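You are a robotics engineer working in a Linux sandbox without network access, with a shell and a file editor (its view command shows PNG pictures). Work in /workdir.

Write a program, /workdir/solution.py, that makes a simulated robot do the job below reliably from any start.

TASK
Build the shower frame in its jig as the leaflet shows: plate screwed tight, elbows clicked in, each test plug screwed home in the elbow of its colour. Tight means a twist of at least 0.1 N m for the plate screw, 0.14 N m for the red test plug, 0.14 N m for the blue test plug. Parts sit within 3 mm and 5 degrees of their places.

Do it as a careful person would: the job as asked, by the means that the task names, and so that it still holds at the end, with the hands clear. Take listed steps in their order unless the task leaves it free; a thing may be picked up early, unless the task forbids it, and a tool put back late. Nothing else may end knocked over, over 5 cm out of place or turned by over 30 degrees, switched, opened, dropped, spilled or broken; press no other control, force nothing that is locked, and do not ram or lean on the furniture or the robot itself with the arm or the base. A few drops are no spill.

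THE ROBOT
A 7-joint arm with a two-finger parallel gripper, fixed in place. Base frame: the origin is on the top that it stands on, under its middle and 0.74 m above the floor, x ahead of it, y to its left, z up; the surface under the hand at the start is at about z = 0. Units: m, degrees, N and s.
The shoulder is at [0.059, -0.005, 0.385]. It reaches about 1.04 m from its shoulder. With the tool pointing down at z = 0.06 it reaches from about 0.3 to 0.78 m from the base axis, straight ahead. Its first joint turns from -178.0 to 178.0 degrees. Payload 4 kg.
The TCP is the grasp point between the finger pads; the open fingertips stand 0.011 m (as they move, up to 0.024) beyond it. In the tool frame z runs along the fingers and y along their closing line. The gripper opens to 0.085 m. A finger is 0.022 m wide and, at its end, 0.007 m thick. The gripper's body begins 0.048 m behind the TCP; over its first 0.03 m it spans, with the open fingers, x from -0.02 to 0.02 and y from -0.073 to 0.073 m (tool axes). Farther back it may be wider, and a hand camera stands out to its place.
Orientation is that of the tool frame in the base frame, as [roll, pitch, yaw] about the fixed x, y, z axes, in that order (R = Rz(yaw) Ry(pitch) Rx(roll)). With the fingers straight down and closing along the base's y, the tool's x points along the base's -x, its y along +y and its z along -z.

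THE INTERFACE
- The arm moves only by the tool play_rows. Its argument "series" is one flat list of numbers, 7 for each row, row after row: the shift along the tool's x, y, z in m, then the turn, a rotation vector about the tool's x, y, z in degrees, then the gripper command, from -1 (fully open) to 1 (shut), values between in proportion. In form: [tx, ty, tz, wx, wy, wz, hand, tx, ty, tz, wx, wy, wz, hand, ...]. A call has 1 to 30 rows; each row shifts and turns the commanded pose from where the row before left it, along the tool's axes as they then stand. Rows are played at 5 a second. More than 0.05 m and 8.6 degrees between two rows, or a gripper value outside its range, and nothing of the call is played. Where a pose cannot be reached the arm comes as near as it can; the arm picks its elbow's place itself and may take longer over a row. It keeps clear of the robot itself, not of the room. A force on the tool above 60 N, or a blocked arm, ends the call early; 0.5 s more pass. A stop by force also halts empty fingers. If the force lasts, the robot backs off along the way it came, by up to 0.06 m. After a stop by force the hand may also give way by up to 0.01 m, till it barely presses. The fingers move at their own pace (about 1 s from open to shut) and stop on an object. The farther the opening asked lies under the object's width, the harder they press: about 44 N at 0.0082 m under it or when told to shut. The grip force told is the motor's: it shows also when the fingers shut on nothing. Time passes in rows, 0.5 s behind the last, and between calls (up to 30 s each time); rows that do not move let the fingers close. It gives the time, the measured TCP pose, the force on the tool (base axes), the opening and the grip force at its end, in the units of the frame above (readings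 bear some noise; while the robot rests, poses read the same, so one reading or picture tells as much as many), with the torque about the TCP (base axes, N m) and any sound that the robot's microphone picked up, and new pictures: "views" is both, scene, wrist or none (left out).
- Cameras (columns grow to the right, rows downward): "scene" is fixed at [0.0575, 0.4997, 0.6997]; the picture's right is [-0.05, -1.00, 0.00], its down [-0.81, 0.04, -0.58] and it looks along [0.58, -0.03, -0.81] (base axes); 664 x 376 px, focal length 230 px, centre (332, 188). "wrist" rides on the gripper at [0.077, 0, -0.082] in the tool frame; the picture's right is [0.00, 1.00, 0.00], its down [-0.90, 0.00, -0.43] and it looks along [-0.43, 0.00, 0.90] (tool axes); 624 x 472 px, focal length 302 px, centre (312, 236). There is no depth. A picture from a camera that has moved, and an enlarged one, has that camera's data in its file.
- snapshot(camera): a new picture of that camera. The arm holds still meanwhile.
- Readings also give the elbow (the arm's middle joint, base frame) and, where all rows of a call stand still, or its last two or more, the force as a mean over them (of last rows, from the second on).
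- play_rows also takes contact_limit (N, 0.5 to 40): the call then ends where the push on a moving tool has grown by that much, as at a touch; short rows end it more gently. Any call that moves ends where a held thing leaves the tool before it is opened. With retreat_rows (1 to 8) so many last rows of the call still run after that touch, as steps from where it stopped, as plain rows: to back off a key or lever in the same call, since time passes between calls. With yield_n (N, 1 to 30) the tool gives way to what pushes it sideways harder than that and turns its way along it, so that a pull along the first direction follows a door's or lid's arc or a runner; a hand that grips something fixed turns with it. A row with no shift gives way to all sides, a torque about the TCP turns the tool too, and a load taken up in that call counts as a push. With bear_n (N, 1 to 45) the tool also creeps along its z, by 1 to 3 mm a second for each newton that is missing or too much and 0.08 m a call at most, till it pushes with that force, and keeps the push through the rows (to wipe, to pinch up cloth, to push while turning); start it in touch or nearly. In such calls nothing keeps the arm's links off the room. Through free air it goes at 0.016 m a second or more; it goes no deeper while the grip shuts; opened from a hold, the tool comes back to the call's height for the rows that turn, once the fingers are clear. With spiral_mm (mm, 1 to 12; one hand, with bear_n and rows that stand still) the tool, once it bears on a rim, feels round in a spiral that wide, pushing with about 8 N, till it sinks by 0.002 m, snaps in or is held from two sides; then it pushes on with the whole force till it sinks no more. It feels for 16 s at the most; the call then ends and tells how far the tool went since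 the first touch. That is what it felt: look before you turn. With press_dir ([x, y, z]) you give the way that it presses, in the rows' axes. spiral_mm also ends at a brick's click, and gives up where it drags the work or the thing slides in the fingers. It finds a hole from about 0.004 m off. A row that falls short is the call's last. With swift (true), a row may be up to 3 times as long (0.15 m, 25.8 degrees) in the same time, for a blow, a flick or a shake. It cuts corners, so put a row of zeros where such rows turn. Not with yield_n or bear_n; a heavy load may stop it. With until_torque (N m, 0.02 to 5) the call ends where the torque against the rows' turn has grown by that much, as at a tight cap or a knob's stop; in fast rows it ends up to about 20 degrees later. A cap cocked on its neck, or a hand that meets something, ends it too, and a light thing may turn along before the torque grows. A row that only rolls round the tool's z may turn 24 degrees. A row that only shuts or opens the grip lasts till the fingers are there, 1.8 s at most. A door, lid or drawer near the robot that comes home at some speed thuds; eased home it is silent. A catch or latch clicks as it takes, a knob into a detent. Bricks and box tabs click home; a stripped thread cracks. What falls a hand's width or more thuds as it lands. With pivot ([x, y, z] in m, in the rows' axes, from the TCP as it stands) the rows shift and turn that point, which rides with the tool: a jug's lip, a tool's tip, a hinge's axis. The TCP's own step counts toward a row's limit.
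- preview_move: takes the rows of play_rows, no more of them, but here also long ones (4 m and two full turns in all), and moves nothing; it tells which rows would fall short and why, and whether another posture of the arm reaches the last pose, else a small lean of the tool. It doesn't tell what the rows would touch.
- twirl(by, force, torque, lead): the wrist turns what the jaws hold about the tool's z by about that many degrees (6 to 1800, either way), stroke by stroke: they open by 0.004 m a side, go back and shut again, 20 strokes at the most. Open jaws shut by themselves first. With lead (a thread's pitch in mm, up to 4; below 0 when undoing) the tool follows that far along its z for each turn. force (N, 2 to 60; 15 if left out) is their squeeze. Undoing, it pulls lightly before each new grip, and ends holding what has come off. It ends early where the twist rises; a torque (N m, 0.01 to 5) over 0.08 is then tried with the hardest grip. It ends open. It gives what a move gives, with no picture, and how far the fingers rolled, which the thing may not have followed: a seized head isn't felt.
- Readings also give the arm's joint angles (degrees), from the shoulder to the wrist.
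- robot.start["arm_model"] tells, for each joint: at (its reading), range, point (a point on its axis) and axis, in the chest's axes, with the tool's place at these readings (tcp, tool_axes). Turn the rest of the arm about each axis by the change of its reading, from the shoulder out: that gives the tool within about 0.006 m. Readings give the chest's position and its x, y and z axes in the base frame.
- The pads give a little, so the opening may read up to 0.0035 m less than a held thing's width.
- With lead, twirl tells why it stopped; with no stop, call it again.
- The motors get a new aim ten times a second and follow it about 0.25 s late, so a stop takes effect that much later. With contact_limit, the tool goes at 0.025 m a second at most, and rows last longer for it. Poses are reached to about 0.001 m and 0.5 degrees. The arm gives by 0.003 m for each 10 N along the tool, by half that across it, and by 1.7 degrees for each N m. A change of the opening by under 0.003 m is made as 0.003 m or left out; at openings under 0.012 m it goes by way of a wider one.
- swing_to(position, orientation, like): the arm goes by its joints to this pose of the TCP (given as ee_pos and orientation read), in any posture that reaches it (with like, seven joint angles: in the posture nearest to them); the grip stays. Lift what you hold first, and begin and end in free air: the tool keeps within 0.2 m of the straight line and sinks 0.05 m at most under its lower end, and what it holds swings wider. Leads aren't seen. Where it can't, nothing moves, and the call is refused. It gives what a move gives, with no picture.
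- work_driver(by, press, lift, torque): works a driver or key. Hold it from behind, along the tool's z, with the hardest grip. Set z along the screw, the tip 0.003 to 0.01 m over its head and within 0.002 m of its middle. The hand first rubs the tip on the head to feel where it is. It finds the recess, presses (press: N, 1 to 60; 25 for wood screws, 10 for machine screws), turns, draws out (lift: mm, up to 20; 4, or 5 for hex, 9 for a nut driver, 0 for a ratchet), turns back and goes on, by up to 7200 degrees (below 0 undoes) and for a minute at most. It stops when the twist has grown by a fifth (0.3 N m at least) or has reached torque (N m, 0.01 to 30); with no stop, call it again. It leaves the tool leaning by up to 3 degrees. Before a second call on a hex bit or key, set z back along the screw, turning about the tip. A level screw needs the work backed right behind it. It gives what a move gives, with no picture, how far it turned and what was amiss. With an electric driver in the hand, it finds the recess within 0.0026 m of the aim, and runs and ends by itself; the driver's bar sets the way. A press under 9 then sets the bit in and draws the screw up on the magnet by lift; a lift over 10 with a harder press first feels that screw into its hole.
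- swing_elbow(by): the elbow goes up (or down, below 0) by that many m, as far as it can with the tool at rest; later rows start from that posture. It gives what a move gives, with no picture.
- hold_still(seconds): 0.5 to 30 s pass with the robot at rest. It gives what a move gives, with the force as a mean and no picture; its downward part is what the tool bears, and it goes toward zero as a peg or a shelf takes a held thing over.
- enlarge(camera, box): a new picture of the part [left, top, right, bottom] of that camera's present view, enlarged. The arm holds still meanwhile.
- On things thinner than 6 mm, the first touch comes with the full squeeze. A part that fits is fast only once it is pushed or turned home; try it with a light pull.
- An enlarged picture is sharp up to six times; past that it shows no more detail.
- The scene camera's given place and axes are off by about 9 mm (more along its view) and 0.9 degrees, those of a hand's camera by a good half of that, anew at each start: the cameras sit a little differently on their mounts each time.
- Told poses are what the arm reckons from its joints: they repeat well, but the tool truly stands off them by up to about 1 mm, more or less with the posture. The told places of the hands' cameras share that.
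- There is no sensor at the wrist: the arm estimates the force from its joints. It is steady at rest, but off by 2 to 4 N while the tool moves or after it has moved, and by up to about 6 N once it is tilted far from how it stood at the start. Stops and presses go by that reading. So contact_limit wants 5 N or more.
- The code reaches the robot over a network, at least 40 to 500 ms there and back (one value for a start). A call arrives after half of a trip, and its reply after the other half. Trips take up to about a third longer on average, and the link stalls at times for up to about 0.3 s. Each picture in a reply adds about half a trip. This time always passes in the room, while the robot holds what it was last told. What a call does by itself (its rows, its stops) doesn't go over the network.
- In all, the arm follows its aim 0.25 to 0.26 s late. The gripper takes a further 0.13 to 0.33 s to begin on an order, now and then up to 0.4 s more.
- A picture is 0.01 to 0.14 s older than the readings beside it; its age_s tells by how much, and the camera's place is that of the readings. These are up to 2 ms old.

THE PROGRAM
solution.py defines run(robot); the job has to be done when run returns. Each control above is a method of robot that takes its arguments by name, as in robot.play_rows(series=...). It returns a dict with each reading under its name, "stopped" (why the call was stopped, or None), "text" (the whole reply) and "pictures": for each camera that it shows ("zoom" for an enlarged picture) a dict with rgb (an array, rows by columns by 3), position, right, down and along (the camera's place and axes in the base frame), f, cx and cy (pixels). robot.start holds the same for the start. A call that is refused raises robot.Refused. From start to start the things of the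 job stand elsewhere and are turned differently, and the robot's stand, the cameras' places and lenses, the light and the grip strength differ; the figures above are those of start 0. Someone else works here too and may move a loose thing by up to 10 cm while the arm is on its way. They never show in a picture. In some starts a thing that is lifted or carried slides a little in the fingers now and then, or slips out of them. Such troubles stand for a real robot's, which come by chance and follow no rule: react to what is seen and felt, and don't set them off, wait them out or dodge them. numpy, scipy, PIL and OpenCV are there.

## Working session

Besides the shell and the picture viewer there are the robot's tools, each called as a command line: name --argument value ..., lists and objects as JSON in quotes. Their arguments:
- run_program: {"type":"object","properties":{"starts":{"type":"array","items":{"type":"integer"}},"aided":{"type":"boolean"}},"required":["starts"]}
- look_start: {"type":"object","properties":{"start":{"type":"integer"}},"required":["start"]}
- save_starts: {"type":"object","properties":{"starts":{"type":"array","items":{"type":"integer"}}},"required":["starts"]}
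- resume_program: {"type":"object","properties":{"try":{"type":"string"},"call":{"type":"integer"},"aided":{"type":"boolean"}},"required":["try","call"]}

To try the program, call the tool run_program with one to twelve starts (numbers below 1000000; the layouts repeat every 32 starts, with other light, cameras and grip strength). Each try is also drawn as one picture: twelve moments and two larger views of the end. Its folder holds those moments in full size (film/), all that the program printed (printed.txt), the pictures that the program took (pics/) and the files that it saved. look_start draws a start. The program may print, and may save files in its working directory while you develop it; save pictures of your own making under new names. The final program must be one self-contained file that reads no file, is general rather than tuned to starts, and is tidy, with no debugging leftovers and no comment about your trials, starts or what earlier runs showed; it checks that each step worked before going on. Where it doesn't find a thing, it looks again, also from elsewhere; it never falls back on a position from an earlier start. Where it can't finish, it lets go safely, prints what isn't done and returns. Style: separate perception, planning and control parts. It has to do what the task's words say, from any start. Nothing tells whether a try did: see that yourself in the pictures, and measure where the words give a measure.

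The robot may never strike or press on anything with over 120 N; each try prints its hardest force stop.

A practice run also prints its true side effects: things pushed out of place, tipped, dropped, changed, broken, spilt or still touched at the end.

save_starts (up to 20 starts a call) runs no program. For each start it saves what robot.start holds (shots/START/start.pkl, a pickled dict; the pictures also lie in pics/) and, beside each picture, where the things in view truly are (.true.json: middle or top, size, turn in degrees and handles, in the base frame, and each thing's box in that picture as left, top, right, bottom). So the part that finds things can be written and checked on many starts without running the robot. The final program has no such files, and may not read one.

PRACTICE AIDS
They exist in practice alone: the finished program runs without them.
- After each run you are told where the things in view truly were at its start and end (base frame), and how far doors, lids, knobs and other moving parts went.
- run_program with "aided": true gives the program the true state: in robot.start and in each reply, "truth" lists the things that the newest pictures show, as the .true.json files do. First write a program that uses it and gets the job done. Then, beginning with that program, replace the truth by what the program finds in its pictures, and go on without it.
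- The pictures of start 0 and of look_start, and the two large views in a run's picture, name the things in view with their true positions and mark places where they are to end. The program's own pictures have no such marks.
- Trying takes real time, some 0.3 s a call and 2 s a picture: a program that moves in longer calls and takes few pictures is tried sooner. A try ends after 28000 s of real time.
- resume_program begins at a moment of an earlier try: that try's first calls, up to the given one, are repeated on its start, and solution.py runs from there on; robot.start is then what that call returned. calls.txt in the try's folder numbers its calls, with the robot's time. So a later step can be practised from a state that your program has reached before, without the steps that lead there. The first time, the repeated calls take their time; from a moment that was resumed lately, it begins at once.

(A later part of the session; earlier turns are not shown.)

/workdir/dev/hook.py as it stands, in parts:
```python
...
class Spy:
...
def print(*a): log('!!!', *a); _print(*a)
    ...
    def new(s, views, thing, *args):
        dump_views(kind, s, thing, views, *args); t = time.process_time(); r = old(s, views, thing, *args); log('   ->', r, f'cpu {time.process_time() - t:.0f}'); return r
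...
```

View /workdir/runs/050_start172/film.png

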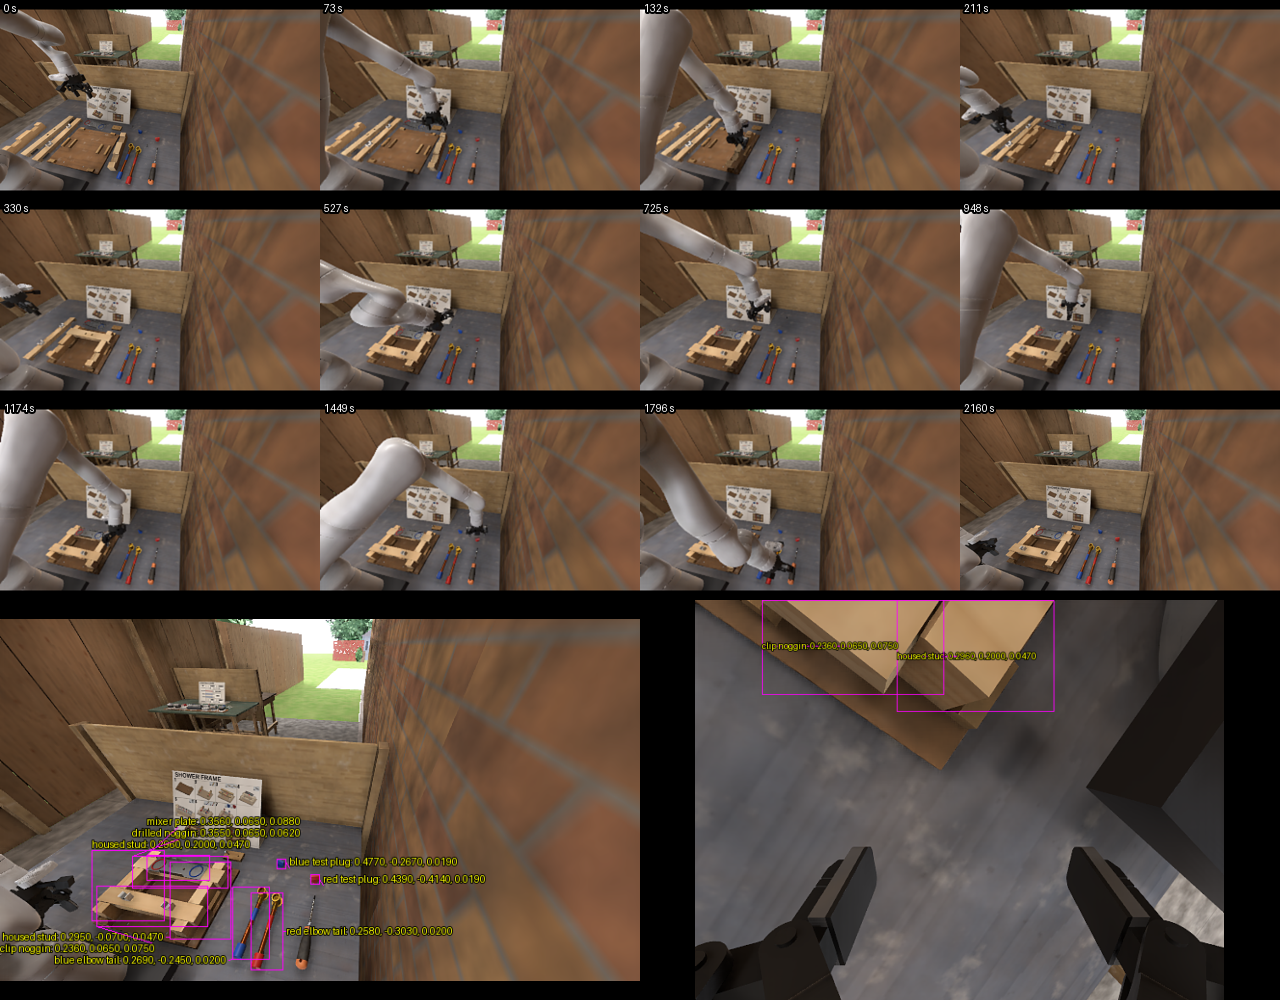

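```bash
cd /workdir; sed -n '138,200p' runs/050_start172/log.txt | cut -c1-230; grep -n 'truth' runs/050_start172/log.txt | grep -i screw | cut -c1-200; ls runs/050_start172/pics | head -80 | tr '\n' ' '
```

```text
  #421 play_rows 1  t922.2 [554.6, -393.2, 24.1] [-179.9, -50.1, -100.2] F[-2.2, -1.4, 3.1] T[-0.24, -0.26, 0.08] w10.8 g54 q[-16, 74, 2, 76, -109, -52, 38] ez0.50
  #422 play_rows 5  t924.0 [553.7, -393.0, 33.9] [-180.0, -49.9, -100.1] F[-2.3, -1.4, -0.8] T[0.01, -0.19, -0.07] w10.8 g54 q[-16, 73, 2, 77, -109, -52, 38] ez0.51
 fit29 weigh second plate screw s0.53 n214 d[ 0.28 -1.21 -0.03][ 3.19 -0.48 -0.13]
  #424 play_rows 5  t927.4 [553.4, -392.8, 117.3] [-180.0, -49.9, -100.1] F[-2.0, -0.4, -1.1] T[-0.14, -0.33, 0.05] w10.8 g54 q[-17, 63, 0, 81, -111, -55, 45] ez0.57
  #425 swing_to 0 {'like': [-39, 12, 0, 134, -111, -25, 45]} t931.4 [280.7, -332.9, 276.6] [-163.2, -29.0, -116.9] F[-1.6, -2.5, 0.4] T[0.25, -0.36, 0.05] w10.8 g55 q[-39, 12, 0, 134, -111, -25, 45] ez0.80
  #426 swing_to REFUSED {'position': [0.4622122479058758, -0.1692511501287263, 0.2793044007901371], 'orientation': [-150.73565996969697, -18.135343100678522, -83.77037994955958], 'like': [-22.82138665347716, 12.0, 0.0, 134.0, -67.
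  #426 play_rows 13  t935.2 [462.6, -169.4, 279.3] [-150.6, -18.2, -83.7] F[-1.0, -0.2, -0.5] T[0.1, -0.18, 0.01] w10.8 g55 q[-28, 12, -6, 134, -78, -1, 22] ez0.80
  #427 swing_to REFUSED {'position': [0.3840207313620838, 0.011485221010928262, 0.23593856372610128], 'orientation': [-165.7960651126777, -1.3652839264077736, -49.86726967948436], 'like': [-6.980426938954197, 12.0, 0.0, 134.0, -22
  #427 play_rows 12  t938.9 [384.0, 11.0, 236.4] [-165.8, -1.4, -50.1] F[0.7, -1.1, 0.4] T[0.07, 0.07, 0.12] w10.8 g55 q[6, 12, 16, 134, -30, 27, -15] ez0.80
  #428 swing_to 0 {'like': [-21, 52, 0, 91, -23, 60, -23]} t941.6 [481.1, -42.0, 133.7] [-175.7, 24.2, -56.4] F[1.2, 0.1, -0.7] T[0.14, 0.08, 0.07] w0.0 g44 q[-17, 48, 2, 96, -24, 56, -21] ez0.67 heard: thud stopped: the held thin
!!! second plate screw in its insert: the second plate screw has left the fingers
  #429 play_rows 1  t943.1 [481.4, -41.3, 134.5] [-175.6, 24.0, -56.4] F[1.5, -1.3, -0.1] T[0.22, 0.07, 0.05] w14.8 g0 q[-17, 48, 2, 96, -24, 56, -21] ez0.67
  #430 play_rows 7  t945.4 [479.0, -43.0, 174.8] [-175.6, 24.0, -56.3] F[1.5, -1.3, 0.1] T[0.28, 0.19, 0.04] w14.8 g0 q[-17, 43, 3, 96, -23, 61, -23] ez0.69
 hunt second plate screw (474.4 -29.0 -0.3 y121.54 t4.0)
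  #431 play_rows 1  t947.6 [478.9, -42.9, 174.3] [-175.6, 24.0, -56.4] F[1.6, -1.3, 0.3] T[0.28, 0.2, 0.06] w85.1 g0 q[-17, 43, 3, 96, -23, 61, -23] ez0.69
  #432 swing_to 0 {'like': [-5, 33, 0, 111, 0, 36, -59]} t950.6 [472.3, -37.3, 174.0] [-179.8, 0.1, -64.1] F[0.2, -1.3, 0.3] T[0.12, -0.04, -0.04] w85.1 g0 q[-5, 33, 1, 111, -1, 36, -58] ez0.74
  #434 swing_to 0 {'like': [-5, 34, 0, 109, 0, 37, 1]} t955.2 [480.7, -35.8, 173.3] [179.8, 0.1, -4.0] F[-0.5, -0.9, -0.6] T[0.1, -0.04, 0.06] w85.1 g0 q[-5, 34, 0, 109, 0, 37, 0] ez0.73
  #436 swing_to 0 {'like': [-4, 34, 0, 109, 0, 37, 60]} t959.8 [482.6, -27.7, 173.1] [180.0, 0.0, 55.8] F[-0.2, -0.5, 1.4] T[-0.02, -0.11, -0.09] w85.1 g0 q[-5, 34, -1, 109, 1, 37, 59] ez0.73
  #438 swing_to 0 {'like': [-15, 45, 0, 107, 0, 28, 63]} t962.2 [492.1, -112.7, 95.3] [180.0, -0.1, 48.4] F[0.0, -0.4, 0.7] T[0.06, -0.08, 0.0] w85.1 g0 q[-15, 45, 0, 107, 0, 28, 63] ez0.68
  #439 play_rows 5  t964.1 [491.3, -112.6, 84.0] [179.9, -0.1, 48.4] F[0.2, -0.9, 1.2] T[0.12, -0.03, 0.05] w85.1 g0 q[-15, 46, 0, 107, 1, 26, 63] ez0.67
  #441 play_rows 3  t966.9 [491.6, -112.5, 112.2] [179.9, -0.1, 48.4] F[-0.4, -0.4, 0.9] T[-0.01, -0.19, -0.12] w85.1 g0 q[-15, 43, -1, 107, 1, 30, 62] ez0.69
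  #442 swing_to 0 {'like': [-19, 51, 0, 89, 1, 59, 92]} t969.5 [456.7, -141.1, 111.5] [-160.1, 0.1, 73.4] F[1.8, -1.0, 0.2] T[0.17, 0.32, -0.09] w85.1 g0 q[-20, 52, -2, 90, 3, 59, 90] ez0.65
  #443 play_rows 5  t971.3 [456.6, -140.8, 76.7] [-160.2, 0.2, 73.4] F[0.4, -1.9, 0.2] T[0.23, -0.02, -0.14] w85.1 g0 q[-20, 55, -2, 90, 3, 55, 90] ez0.62
  #445 play_rows 3  t974.2 [458.0, -141.0, 112.6] [-160.2, 0.1, 73.5] F[0.7, -1.0, -0.7] T[0.32, 0.09, -0.21] w85.1 g0 q[-20, 51, -1, 90, 2, 59, 91] ez0.65
  #446 swing_to 0 {'like': [-33, 35, 0, 134, 0, 11, 94]} t977.8 [310.6, -162.5, 112.2] [179.8, 0.1, 61.4] F[0.1, -1.1, 0.2] T[0.07, -0.02, -0.23] w85.1 g0 q[-34, 35, -1, 135, 2, 10, 92] ez0.73
  #447 play_rows 5  t979.6 [310.7, -162.5, 84.4] [179.9, 0.1, 61.5] F[0.1, -0.9, 0.1] T[0.2, -0.03, -0.11] w85.1 g0 q[-33, 40, 0, 135, 2, 5, 92] ez0.71
  #449 play_rows 3  t982.6 [310.5, -161.8, 115.7] [179.9, 0.1, 61.5] F[-0.5, -0.3, -1.5] T[0.05, -0.13, -0.01] w85.1 g0 q[-34, 34, -1, 135, 3, 11, 92] ez0.73
  #450 swing_to 0 {'like': [-25, 55, 0, 74, 0, 51, 62]} t986.5 [595.6, -248.0, 115.4] [-179.8, 0.1, 37.5] F[-0.9, 0.0, 0.6] T[-0.09, -0.2, 0.01] w85.1 g0 q[-25, 56, 0, 74, 0, 51, 63] ez0.62
  #451 play_rows 5  t988.4 [595.9, -248.5, 83.9] [-179.9, 0.0, 37.5] F[-1.0, 0.2, 0.8] T[-0.07, -0.22, -0.04] w85.1 g0 q[-25, 58, 0, 74, 0, 48, 63] ez0.60
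  #453 play_rows 4  t993.4 [595.9, -248.5, 136.4] [-179.9, 0.0, 37.5] F[0.4, -1.5, 0.4] T[0.2, 0.09, -0.1] w85.1 g0 q[-25, 54, 0, 73, 0, 53, 62] ez0.63
  #454 swing_to 0 {'like': [-25, 38, 0, 111, 0, 31, 63]} t996.6 [440.8, -176.9, 136.6] [-179.9, 0.0, 37.5] F[0.8, -1.1, 0.6] T[0.09, 0.03, -0.12] w85.1 g0 q[-25, 38, 0, 111, -1, 31, 63] ez0.72
  #455 swing_to 0 {'like': [36, 41, 0, 112, 0, 28, 1]} t1000.8 [398.9, 249.4, 116.0] [-179.9, 0.1, 37.0] F[-0.2, 0.0, 1.0] T[-0.03, -0.06, -0.11] w85.1 g0 q[36, 41, 0, 111, 0, 28, 1] ez0.70
  #456 swing_to 0 {'like': [98, 43, 0, 112, 0, 25, -61]} t1004.9 [4.8, 416.4, 95.6] [-180.0, 0.0, 36.4] F[0.1, -1.8, 0.2] T[0.25, -0.07, -0.11] w85.1 g0 q[98, 43, 0, 112, 0, 25, -60] ez0.69
  #457 swing_to 0 {'like': [98, 73, 0, 36, 0, 71, -61]} t1009.4 [-32.2, 694.3, 94.9] [179.9, 0.1, 36.4] F[0.6, -0.3, -0.1] T[0.02, 0.07, -0.12] w85.1 g0 q[98, 73, 2, 35, -2, 71, -60] ez0.51
  #458 play_rows 5  t1011.2 [-32.3, 694.5, 83.8] [-180.0, 0.1, 36.4] F[0.2, -0.7, 1.1] T[0.1, -0.1, -0.06] w85.1 g0 q[98, 74, 2, 36, -2, 70, -60] ez0.50
  #460 play_rows 4  t1015.6 [-32.4, 694.9, 127.3] [-180.0, 0.0, 36.4] F[-0.3, 0.0, -0.6] T[-0.01, -0.16, -0.09] w85.1 g0 q[98, 71, 2, 35, -2, 74, -61] ez0.52
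  #461 swing_to 0 {'like': [97, 39, 0, 111, 0, 29, -61]} t1021.4 [5.7, 416.1, 127.6] [-180.0, 0.1, 36.3] F[0.0, -2.1, 0.6] T[0.39, -0.03, -0.08] w85.1 g0 q[97, 39, 0, 112, 0, 29, -61] ez0.71
  #462 swing_to 0 {'like': [26, 38, 0, 122, 2, 11, -17]} t1025.6 [439.7, 185.3, 119.4] [-177.5, -9.9, 11.3] F[0.6, -1.0, -0.4] T[-0.01, 0.04, 0.06] w85.1 g0 q[26, 38, 0, 122, 2, 10, -17] ez0.72
  #463 swing_to 0 {'like': [-45, 36, 0, 132, 4, -8, 28]} t1029.8 [359.3, -294.4, 126.6] [169.6, -17.4, -11.5] F[-1.1, -0.9, 0.4] T[0.14, -0.2, 0.1] w85.1 g0 q[-45, 36, 1, 132, 9, -8, 23] ez0.72
  #464 swing_to 0 {'like': [-45, 72, 0, 36, -1, 52, 32]} t1035.1 [635.2, -563.8, 126.2] [169.6, -17.2, -11.6] F[-1.8, -1.1, -0.3] T[0.1, -0.4, -0.06] w85.1 g0 q[-45, 72, -2, 36, 1, 52, 31] ez0.51
  #465 play_rows 6  t1037.2 [634.7, -564.3, 72.8] [169.6, -17.3, -11.6] F[-1.2, -1.1, 0.2] T[0.09, -0.18, 0.02] w85.1 g0 q[-45, 76, -2, 36, 1, 47, 31] ez0.48
  #467 play_rows 3  t1040.7 [635.1, -564.7, 107.9] [169.6, -17.3, -11.6] F[-0.8, -0.6, 1.2] T[-0.05, -0.07, -0.1] w85.1 g0 q[-45, 74, -2, 36, 1, 50, 31] ez0.50
  #468 swing_to 0 {'like': [-45, 12, 0, 134, 1, 25, 31]} t1046.6 [279.9, -220.5, 230.1] [174.8, -7.7, -12.2] F[-0.8, -1.3, -1.0] T[0.14, -0.32, -0.02] w85.1 g0 q[-45, 12, 0, 134, 1, 25, 32] ez0.80
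  #469 swing_to 0 {'like': [42, 12, 0, 134, 0, 25, -62]} t1052.3 [291.7, 207.8, 230.1] [-172.1, -4.5, -19.9] F[-0.2, -1.2, -0.6] T[0.22, -0.08, -0.06] w85.1 g0 q[40, 12, -2, 134, 1, 25, -63] ez0.80
  #470 swing_to 0 {'like': [42, 56, 0, 75, 0, 49, -62]} t1056.0 [496.4, 390.8, 106.6] [-179.9, -0.1, -20.0] F[-0.4, -1.8, 0.1] T[0.3, -0.09, 0.0] w85.1 g0 q[42, 56, 0, 75, 0, 49, -62] ez0.62
  #471 play_rows 5  t1057.9 [496.2, 391.1, 84.0] [-179.9, -0.1, -20.0] F[-0.5, -0.5, 0.4] T[0.07, -0.15, -0.04] w85.1 g0 q[42, 58, 0, 76, 0, 46, -62] ez0.61
  #473 play_rows 3  t1060.7 [496.2, 391.2, 96.1] [-179.9, -0.1, -20.0] F[0.2, -0.2, 0.5] T[-0.06, -0.04, -0.13] w85.1 g0 q[42, 57, 0, 76, 0, 48, -62] ez0.62
  #474 swing_to 0 {'like': [96, 74, 0, 35, 0, 72, -61]} t1065.0 [-17.3, 698.0, 96.0] [179.8, 0.0, 34.9] F[0.8, -0.9, -0.1] T[0.11, 0.04, -0.09] w85.1 g0 q[96, 74, -1, 34, 1, 72, -62] ez0.50
  #475 play_rows 5  t1066.9 [-17.4, 698.4, 84.6] [179.8, 0.0, 34.9] F[-0.5, -1.2, 0.5] T[0.02, -0.21, -0.07] w85.1 g0 q[96, 75, -1, 34, 1, 72, -62] ez0.49
  #477 play_rows 4  t1071.1 [-17.1, 698.5, 135.2] [179.7, 0.0, 34.9] F[0.4, -0.5, -0.2] T[0.09, -0.05, 0.06] w85.1 g0 q[96, 71, -1, 32, 1, 76, -62] ez0.52
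  #478 play_rows 3  t1073.2 [-17.1, 698.4, 165.6] [179.8, 0.0, 34.9] F[-0.9, -0.6, -0.1] T[-0.01, -0.18, -0.14] w85.1 g0 q[96, 70, -1, 31, 1, 80, -62] ez0.53
  #479 swing_to 0 {'like': [45, 53, 0, 69, 1, 58, -15]} t1077.2 [486.2, 425.0, 165.9] [179.9, 0.2, 30.5] F[0.3, -1.4, 0.2] T[0.12, 0.0, -0.03] w85.1 g0 q[44, 53, -1, 69, 1, 59, -15] ez0.64
  #480 swing_to 0 {'like': [-7, 36, 0, 107, 0, 37, 32]} t1080.6 [491.9, -49.8, 165.9] [180.0, 0.0, 25.8] F[0.3, -0.5, 0.2] T[0.05, 0.13, -0.12] w85.1 g0 q[-7, 36, -1, 107, 1, 37, 32] ez0.73
  #481 play_rows 6  t1082.6 [493.0, -49.5, 83.8] [179.9, 0.0, 25.8] F[0.1, -1.5, 0.6] T[0.13, -0.02, -0.02] w85.1 g0 q[-7, 46, -1, 109, 1, 25, 31] ez0.68
  #483 play_rows 4  t1085.9 [492.9, -49.4, 136.1] [179.9, 0.0, 25.8] F[-0.3, -0.5, -0.6] T[-0.05, -0.08, -0.16] w85.1 g0 q[-7, 39, -1, 108, 1, 32, 31] ez0.71
  #484 swing_to 0 {'like': [68, 31, 0, 131, 0, 18, -94]} t1093.5 [178.5, 291.7, 135.4] [180.0, 0.2, -26.2] F[-0.8, -1.2, -0.5] T[0.13, -0.09, 0.04] w85.1 g0 q[68, 31, 1, 131, -3, 18, -91] ez0.74
  #485 play_rows 6  t1095.6 [178.9, 292.0, 83.7] [180.0, 0.2, -26.2] F[-0.4, -0.2, 0.1] T[-0.04, -0.07, -0.03] w85.1 g0 q[68, 40, 0, 132, -4, 8, -90] ez0.71
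  #487 play_rows 3  t1098.5 [179.0, 291.9, 107.5] [-179.9, 0.2, -26.2] F[-0.5, -1.1, 0.3] T[0.17, -0.17, -0.1] w85.1 g0 q[68, 36, 1, 132, -4, 12, -90] ez0.72
  #488 swing_to 0 {'like': [63, 6, 0, 113, -24, 59, 119]} t1110.3 [122.5, 354.3, 359.5] [169.7, -18.0, 171.4] F[2.1, -1.9, -0.9] T[0.25, 0.31, -0.08] w85.1 g0 q[60, 6, -2, 113, -24, 58, 119] ez0.80
  #490 swing_to 0 {'like': [50, 3, 0, 113, 0, 54, 90]} t1113.4 [291.9, 275.7, 359.5] [170.2, -0.1, 140.0] F[-1.4, -0.7, -0.5] T[0.03, -0.2, -0.03] w85.1 g0 q[55, 3, 5, 113, -1, 54, 91] ez0.80
  #492 swing_to 0 {'like': [3, 6, 0, 113, -24, 59, 119]} t1117.2 [398.5, 123.4, 360.3] [169.8, -17.8, 111.7] F[0.3, -0.4, 0.0] T[-0.1, 0.0, -0.1] w85.1 g0 q[2, 6, 0, 112, -24, 59, 119] ez0.80
  #494 swing_to 0 {'like': [-10, 3, 0, 113, 0, 54, 90]} t1120.3 [414.2, -62.9, 360.4] [170.1, -0.1, 80.1] F[0.4, -0.1, -0.3] T[-0.16, 0.09, -0.16] w85.1 g0 q[-2, 3, 9, 113, -1, 54, 92] ez0.80
  #496 swing_to 0 {'like': [-40, 3, 0, 113, 0, 54, 90]} t1123.6 [335.9, -232.1, 360.5] [170.1, 0.0, 50.1] F[-0.5, 0.7, 0.3] T[-0.08, -0.15, -0.11] w85.1 g0 q[-31, 3, 9, 113, -1, 54, 91] ez0.80
14:  truth mixer plate [0.356, 0.065, 0.088] -90.0 t0; plate screw [0.518, -0.181, 0.004] 176.0 t79;
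92:  truth mixer plate [0.356, 0.065, 0.088] -90.0 t0; plate screw [0.585, -0.204, 0.004] -2.0 t79;
336_zoom.json 336_zoom.png 341_zoom.json 341_zoom.png 345_zoom.json 345_zoom.png 350_zoom.json 350_zoom.png 354_wrist.json 354_wrist.png 356_wrist.json 356_wrist.png 359_zoom.json 359_zoom.png 362_zoom.json 362_zoom.png 369_zoom.json 369_zoom.png 379_wrist.json 379_wrist.png 386_zoom.json 386_zoom.png 389_zoom.json 389_zoom.png 395_zoom.json 395_zoom.png 405_wrist.json 405_wrist.png 410_wrist.json 410_wrist.png 413_wrist.json 413_wrist.png 416_zoom.json 416_zoom.png 421_zoom.json 421_zoom.png 425_zoom.json 425_zoom.png 429_zoom.json 429_zoom.png 433_wrist.json 433_wrist.png 435_wrist.json 435_wrist.png 439_zoom.json 439_zoom.png 442_zoom.json 442_zoom.png 448_zoom.json 448_zoom.png 458_wrist.json 458_wrist.png 465_zoom.json 465_zoom.png 468_zoom.json 468_zoom.png 474_zoom.json 474_zoom.png 487_wrist.json 487_wrist.png 489_wrist.json 489_wrist.png 491_wrist.json 491_wrist.png 494_zoom.json 494_zoom.png 498_zoom.json 498_zoom.png 502_zoom.json 502_zoom.png 506_zoom.json 506_zoom.png 514_zoom.json 514_zoom.png 521_zoom.json 521_zoom.png 528_zoom.json 528_zoom.png 532_zoom.json 532_zoom.png 
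```

```bash
cd /workdir; cat src/34_scene.py; cat dev/hook.py | head -80
```

```text
class Thing:
    """Something on the bench, with its pose as last seen."""

    def __init__(self, name, shape, pattern=None, yaws=(0,), slack=(8, 6, 3), spins=(0,), sure=0.38):
        self.name, self.shape, self.pattern, self.yaws, self.spins = name, shape, pattern, yaws, spins
        self.sure = sure
        self.slack = (slack[0] * MM, slack[1] * MM, 0, 0, 0, slack[2])
        self.pose = self.marks = self.colours = None
        self.size = float(np.ptp(shape.bounds, axis=0).max())
        self.lost = self.riding = False

    @property
    def middle(self):
        return apply(self.pose, np.mean(self.shape.bounds, axis=0))


class Scene:
    """Where the jig, the kit and the things round them are."""

    def __init__(self):
        def board(name, shape, x, y, z, step):
            return Thing(name, shape, wood_pattern(x, y, z), range(-90, 90, step), (12, 7, step + 1))

        self.level, self.bench_colour = 0.0, None
        self.room, self.pedestal = room_shape(), pedestal_shape()
        self.jig = board("jig", jig_shape(), 128, 182, 15, 3)
        self.stand = board("screw stand", stand_shape(), 40, 18, 15, 8)
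        self.leaflet = Thing("leaflet", leaflet_shape(), leaflet_pattern(), range(-90, 90, 2), (8, 20, 2))
        self.driver = Thing("screwdriver", driver_shape(), driver_pattern(), range(0, 360, 4), (3, 5, 6), (0, 180), 0.25)
        self.clip_noggin = board("clip noggin", with_clips(noggin_shape()), 170, 22.5, 32, 2)
        self.drilled_noggin = board("drilled noggin", with_inserts(noggin_shape()), 170, 22.5, 32, 2)
        self.clip_noggin.marks, self.drilled_noggin.marks = with_clips(Shape()), with_inserts(Shape())
        self.studs = [board(f"{which} stud", stud_shape(), 110, 19, 55, 3) for which in ("first", "second")]
        self.plate = Thing("mixer plate", with_rings(plate_shape()), plate_pattern(), range(0, 360, 2), (5, 5, 3))
        self.plate.marks = with_rings(Shape())
        self.elbows = {colour: Thing(f"{colour} elbow", elbow_shape(), elbow_pattern(colour), range(0, 360, 3))
                       for colour in COLOURS}
        self.plugs = {colour: Thing(f"{colour} test plug", plug_shape(), plug_pattern(colour), slack=(6, 6, 14),
                                    spins=range(0, 180, 20)) for colour in COLOURS}
        self.screws = [Thing(f"{which} plate screw", screw_shape()) for which in ("first", "second")]
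        self.things = [self.jig, self.leaflet, self.drilled_noggin, self.clip_noggin, *self.studs, self.stand,
                       self.plate, *self.elbows.values(), *self.plugs.values(), self.driver, *self.screws]

    def bodies(self, *without):
        """The (shape, pose) pairs of what stands on the bench."""
        return [(self.pedestal, np.eye(4))] + [(thing.shape, thing.pose) for thing in self.things
                                               if thing.pose is not None and not thing.riding and thing not in without]

    def loose_near(self, thing, distance):
        """The other things that lie loose on the bench within a distance of one, the nearest first; no screws."""
        def away(other):
            return other.shape.distance(apply(inv(other.pose), [thing.middle]))[0]

        return sorted((other for other in self.things
                       if other not in (thing, self.jig, self.leaflet, *self.screws) and other.pose is not None
                       and not other.riding and away(other) < distance
                       and apply(other.pose, other.shape.probes)[:, 2].min() < self.level + 8 * MM), key=away)

    def chart(self, views, centre=(0.3, 0.05), span=(0.65, 0.9), height=0.0):
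        chart = Chart(views, self.level + height, np.subtract(centre, span), np.add(centre, span))
        self.bench_colour = chart.balance(self.bench_colour)
        return chart

    def on_bench(self, spots, margin=0.0):
        """Which spots lie on the bench, and not under the robot's own foot."""
        if self.jig.pose is None:
            return np.linalg.norm(spots, axis=1) < 0.6
        x, y, _ = apply(inv(self.jig.pose), np.insert(spots, 2, 0, axis=1)).T
        return ((x > margin - 0.4) & (x < 0.41 - margin) & (np.abs(y) < 0.66 - margin)
                & (self.pedestal.distance(np.insert(spots, 2, 0.05, axis=1)) > 0.015))

    def vacant(self, spots, *without, margin=0.0):
        """Which spots lie on the bench and under none of the known things."""
        vacant = self.on_bench(spots, margin)
        for shape, pose in self.bodies(*without)[1:]:
            local = apply(inv(pose), np.insert(spots, 2, 0, axis=1))[:, :2]
            vacant &= np.any((local < shape.bounds[0][:2]) | (local > shape.bounds[1][:2]), axis=1)
        return vacant

    def merit(self, thing, found, views):
        """How well a fit shows. A part's marks count for or against it, where they would be in sight."""
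        if not thing.marks:
            return found.merit
        bodies = [*self.bodies(thing), (thing.shape, found.pose)]
        marks = fit(thing.marks, found.pose, views, np.zeros(6), bodies)
        support = 0 if thing is self.plate and rings_swapped(found.pose, views, bodies) else marks.support
        return found.merit + 0.6 * (support - 0.33) * min(1, marks.count / 170)

    def search(self, chart, thing, sure=0.0):
        """Looks for a thing on a chart and keeps the pose at which its edges show best."""
        matches = chart.match(thing.pattern, thing.yaws, lambda spots: self.vacant(spots, thing), 4)
        others = self.bodies(thing)
        fits = [fit(thing.shape, pose @ turn(EZ, spin), chart.views, thing.slack, others)
                for score, pose in matches if score > 0.6 * matches[0][0] for spin in thing.spins]
        fits = [found for found in fits if found.merit > thing.sure and self.merit(thing, found, chart.views) > sure]
        if thing.marks:
            fits = [fit(thing.marks, found.pose, chart.views, np.zeros(6), others) for found in fits]
            fits = [found for found in fits if found.support > 0.3]
        thing.pose = max(fits, key=lambda found: found.support).pose if fits else None
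        if thing.pose is not None and thing.colours is None:
            thing.colours = palette(colour_cells(colours_at(apply(thing.pose, thing.shape.filling), chart.views, others)))
        return thing.pose is not None

    def guess(self, views, thing, centre, span):
        """About where round a point the views show a thing's colours."""
        hull = Hull(views, thing.colours, self.bodies(thing), self.level, centre, span, span / 50)
        cells = hull.likeliest(thing.shape, lambda cells: self.on_bench(cells[:, :2]))
        return cells[np.linalg.norm(cells - cells[0], axis=1) < thing.size].mean(0)

    def search_anyhow(self, views, thing, centre, span):
        """Looks round a point for a thing that may lie on any side, and on top of other things."""
        on_foot = [thing.pose] if self.search(self.chart(views, centre, span + np.full(2, 0.1)), thing) else []
        for height in (15 * MM, 78 * MM):
            chart = self.chart(views, centre, span + np.full(2, 0.1), height)
            on_foot += [pose for _, pose in chart.match(thing.pattern, thing.yaws, self.on_bench, 1)]
        if self.search_from(views, thing, on_foot, 0.7):
            return True
        hull = Hull(views, thing.colours, self.bodies(thing), self.level, centre, span)
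        return self.search_from(views, thing, [*on_foot, *hull.poses(thing.shape)], thing.sure + 0.2,
                                lambda pose: 0.28 * hull.fill_at(apply(pose, thing.shape.filling)))

    def search_from(self, views, thing, poses, sure, bonus=lambda pose: 0):
        """Fits a thing freely, starting from each of some rough poses, and keeps the best if that is good enough."""
        others, middle = self.bodies(thing), thing.shape.filling.mean(0)
        levers = np.linalg.norm(np.cross(np.eye(3)[:, None], thing.shape.probes - middle), axis=2).max(1)
        slack = np.r_[8 * MM, 8 * MM, 8 * MM, np.minimum(20, np.degrees(8 * MM / levers))]

        def settled(pose, scale, effort):
            return fit(thing.shape, pose, views, scale * slack, others, pose @ shift(*middle), effort=effort)

        def is_apart(pose):
            return all(np.mean(shape.distance(apply(inv(place) @ pose, thing.shape.filling)) < 0) < 0.3 for shape, place in others)

        rough = [settled(pose, 1, 120000) for pose in poses if is_apart(pose)]
        rough = sorted(rough, key=lambda found: self.merit(thing, found, views))[-3:]
        fits = [settled(settled(found.pose, 0.6, 120000).pose, 0.2, 9000) for found in rough]
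        merits = [self.merit(thing, found, views) + bonus(found.pose) for found in fits]
        thing.pose = fits[np.argmax(merits)].pose if fits and max(merits) > sure else None
        return thing.pose is not None

    def specks(self, chart):
        """Spots on a chart at which a screw may lie, the likeliest first."""
        def allowed(spots):
            return self.vacant(spots, *self.screws) & (self.pedestal.distance(np.insert(spots, 2, 0.07, axis=1)) > 0.02)

        return chart.specks(self.bodies(*self.screws), allowed, 60)

    def search_screw(self, screw, point, views):
        """Looks for a screw that lies near a point."""
        others, slack = self.bodies(screw), (9 * MM, 9 * MM, 0, 0, 0, 11)
        starts = [lying_screw(*point, yaw) @ shift(z=5 * MM) for yaw in range(0, 360, 20)]
        found = max((fit(screw.shape, pose, views, slack, others, shift(*point)) for pose in starts),
                    key=lambda found: found.merit)
        screw.pose = found.pose if found.merit > screw.sure else None
        return screw.pose is not None
# ---- development harness (never part of the final program)
import pickle, sys, traceback, os, time, base64, zlib
np.set_printoptions(suppress=True, linewidth=200, precision=2)
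RESUME = None
STOP = None
def log(*a):
    with open('log.txt', 'a') as f: f.write(' '.join(map(str, a)) + '\n')
def show(p):
    return f"({p[0,3]*1e3:.1f} {p[1,3]*1e3:.1f} {p[2,3]*1e3:.1f} y{heading(p[:3,0]):.2f} t{angle_between(p[:3,2],EZ):.1f})"
class Spy:
    def __init__(s, robot): s._r = robot; s.start = robot.start; s.Refused = robot.Refused; s.n = 0; s.truth = []
    def __getattr__(s, name):
        def f(**k):
            s.n += 1
            try: r = getattr(s._r, name)(**k)
            except s.Refused as e: log(f'  #{s.n} {name} REFUSED', k, e); s.n -= 1; raise
            if r.get('truth'): s.truth = r['truth']
            if 'ee_pos' in r:
                o = {a: np.round(b).astype(int).tolist() if a == 'like' else b for a, b in k.items() if a not in ('series', 'position', 'orientation')}
                extra = [l for l in r['text'].splitlines() if l.split(':')[0] not in KNOWN]
                log(f"  #{s.n} {name} {len(k.get('series', []))//7} {o or ''} t{r['time_s']} {np.round(np.array(r['ee_pos'])*1e3,1).tolist()} {r['orientation']} F{r['force']} T{r['torque']} w{r['gripper_width']*1e3:.1f} g{r['gripper_force']:.0f} q{np.round(r['joint angles']).astype(int).tolist()} ez{r['elbow'][2]:.2f}", *extra)
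            elif 'heard' in r or 'heard' in r.get('text', ''): log(f'  #{s.n} {name} heard', r.get('heard'))
            return r
        return f
KNOWN = {'stops so far','time_s','ee_pos','orientation','force','mean force','torque','gripper_width','gripper_force','joint angles','elbow','chest position','chest axes',"joints allow a turn about the tool's z of"}
_fit = fit; FITS = [0]; B = [None]
def fit(shape, pose, views, slack, others=(), frame=None, free=False, effort=9000):
    r = _fit(shape, pose, views, slack, others, frame, free, effort)
    who = sys._getframe(1).f_code.co_name
    if not free and who not in ('<genexpr>', '<listcomp>', 'settled', 'search'):
        name = ([t.name for t in B[0].scene.things if t.shape is shape] + ['?'])[0]
        d = inv(pose) @ r.pose; FITS[0] += 1
        if who == 'look_round': log(f' round {name} s{r.support:.2f} n{r.count}')
        elif len(views) < 5 and r.support > 0.15 or who in ('refit', 'weigh_up'):
            log(f" fit{FITS[0]} {who} {name} s{r.support:.2f} n{r.count} {show(r.pose)} d{d[:3,3]*1e3}{np.degrees(rotvec(d))}")
            pickle.dump((name, pose, r.pose, [(v.picture, v.tool, v.opening, v.load and (v.load.thing.name, v.load.hold)) for v in views], B[0].camera.mount, slack, frame,
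                         {t.name: t.pose for t in B[0].scene.things}), open(f'fit{FITS[0]:03d}.pkl', 'wb'))
    return r
_weigh = Handler.weigh_up
def weigh_up(s, view):
    before = s.load.hold
    try: _weigh(s, view)
    finally:
        FITS[0] += 1; t = s.load.thing; d = inv(before) @ s.load.hold; r = _fit(t.shape, view.tool @ s.load.hold, [view], np.zeros(6))
        log(f" fit{FITS[0]} weigh {t.name} s{r.support:.2f} n{r.count} d{d[:3,3]*1e3}{np.degrees(rotvec(d))}")
        pickle.dump((t.name, view.tool @ before, view.tool @ s.load.hold, [(view.picture, view.tool, view.opening, None)], s.camera.mount, None, None, {}), open(f'fit{FITS[0]:03d}.pkl', 'wb'))
Handler.weigh_up = weigh_up
_print = print
def print(*a): log('!!!', *a); _print(*a)
_same = looks_the_same
def looks_the_same(*a):
    r = _same(*a); log('  same', r); return r
_hunt = Looker.hunt; HUNTS = [0]
def truth_of(spy, thing):
    return [f"{t['name']} {t['centre']} {t['yaw']} t{t['tilt']};" for t in spy.truth if t['name'].split()[-1] in thing.name or 'tail' in t['name'] and 'elbow' in thing.name]
def hunt(s, thing):
    log(' hunt', thing.name, thing.pose is not None and show(thing.pose))
    try: _hunt(s, thing)
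    finally: log('  truth', *truth_of(s.arm.robot, thing))
    log(' found', show(thing.pose), 'middle', thing.middle * 1e3)
Looker.hunt = hunt
def dump_views(kind, scene, thing, views, *args):
    HUNTS[0] += 1; log(f'  {kind} hunt{HUNTS[0]:02d}', *args)
    pickle.dump((kind, thing.name, args, [(v.picture, v.tool, v.opening) for v in views], views[0].camera.mount, {t.name: t.pose for t in scene.things},
                 scene.level, scene.bench_colour, thing.colours, B[0].arm.robot.truth), open(f'hunt{HUNTS[0]:02d}.pkl', 'wb'))
def spy_on(kind):
    old = getattr(Scene, kind)
    def new(s, views, thing, *args):
        dump_views(kind, s, thing, views, *args); t = time.process_time(); r = old(s, views, thing, *args); log('   ->', r, f'cpu {time.process_time() - t:.0f}'); return r
    setattr(Scene, kind, new)
spy_on('guess'); spy_on('search_anyhow')
def save_state(b, spy, i):
    st = dict(n=spy.n, i=i, mount=b.camera.mount, aim=b.arm.aim, order=b.arm.order, reach=b.reach.__dict__,
              things=[(t.name, t.pose, (t.riding, t.lost, t.colours)) for t in b.scene.things], studs=[t.name for t in b.scene.studs],
              scene={k: getattr(b.scene, k) for k in ('level', 'bench_colour')}, lens=b.first_picture, specks=b.specks,
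              load=b.load and (b.load.thing.name, b.load.hold, b.load.width),
              overview=[])
    pickle.dump(st, open(f'state{i:02d}.pkl', 'wb'))
def run(robot):
    spy = Spy(robot); first = 0
```

```bash
cd /workdir; python - <<'E'
from PIL import Image
import glob
fs=sorted(glob.glob('runs/050_start172/pics/*_wrist.png'))
print([f.split('/')[-1][:3] for f in fs])
sel=[f for f in fs if 480<int(f.split('/')[-1][:3])<492]
im=Image.new('RGB',(624*2*1,472*2))
for i,f in enumerate(sel[:4]): im.paste(Image.open(f),((i%2)*624,(i//2)*472))
im.save('/tmp/a.png')
E
```

```text
['354', '356', '379', '405', '410', '413', '433', '435', '458', '487', '489', '491', '545', '548', '550', '552', '554', '556', '558', '560', '562', '564', '566', '568', '601', '603', '606', '636', '638', '640', '642', '644', '646', '648', '650', '652', '654', '656', '658', '702', '704', '706', '725', '727', '729', '731', '733', '735', '738', '740', '742', '744', '746', '748', '791', '793', '795', '815', '817', '819', '821', '823', '825', '827', '829', '831', '833', '835', '837', '890', '892', '894', '913', '915', '917', '919', '921', '924', '926', '928', '930', '932', '934', '936']
```

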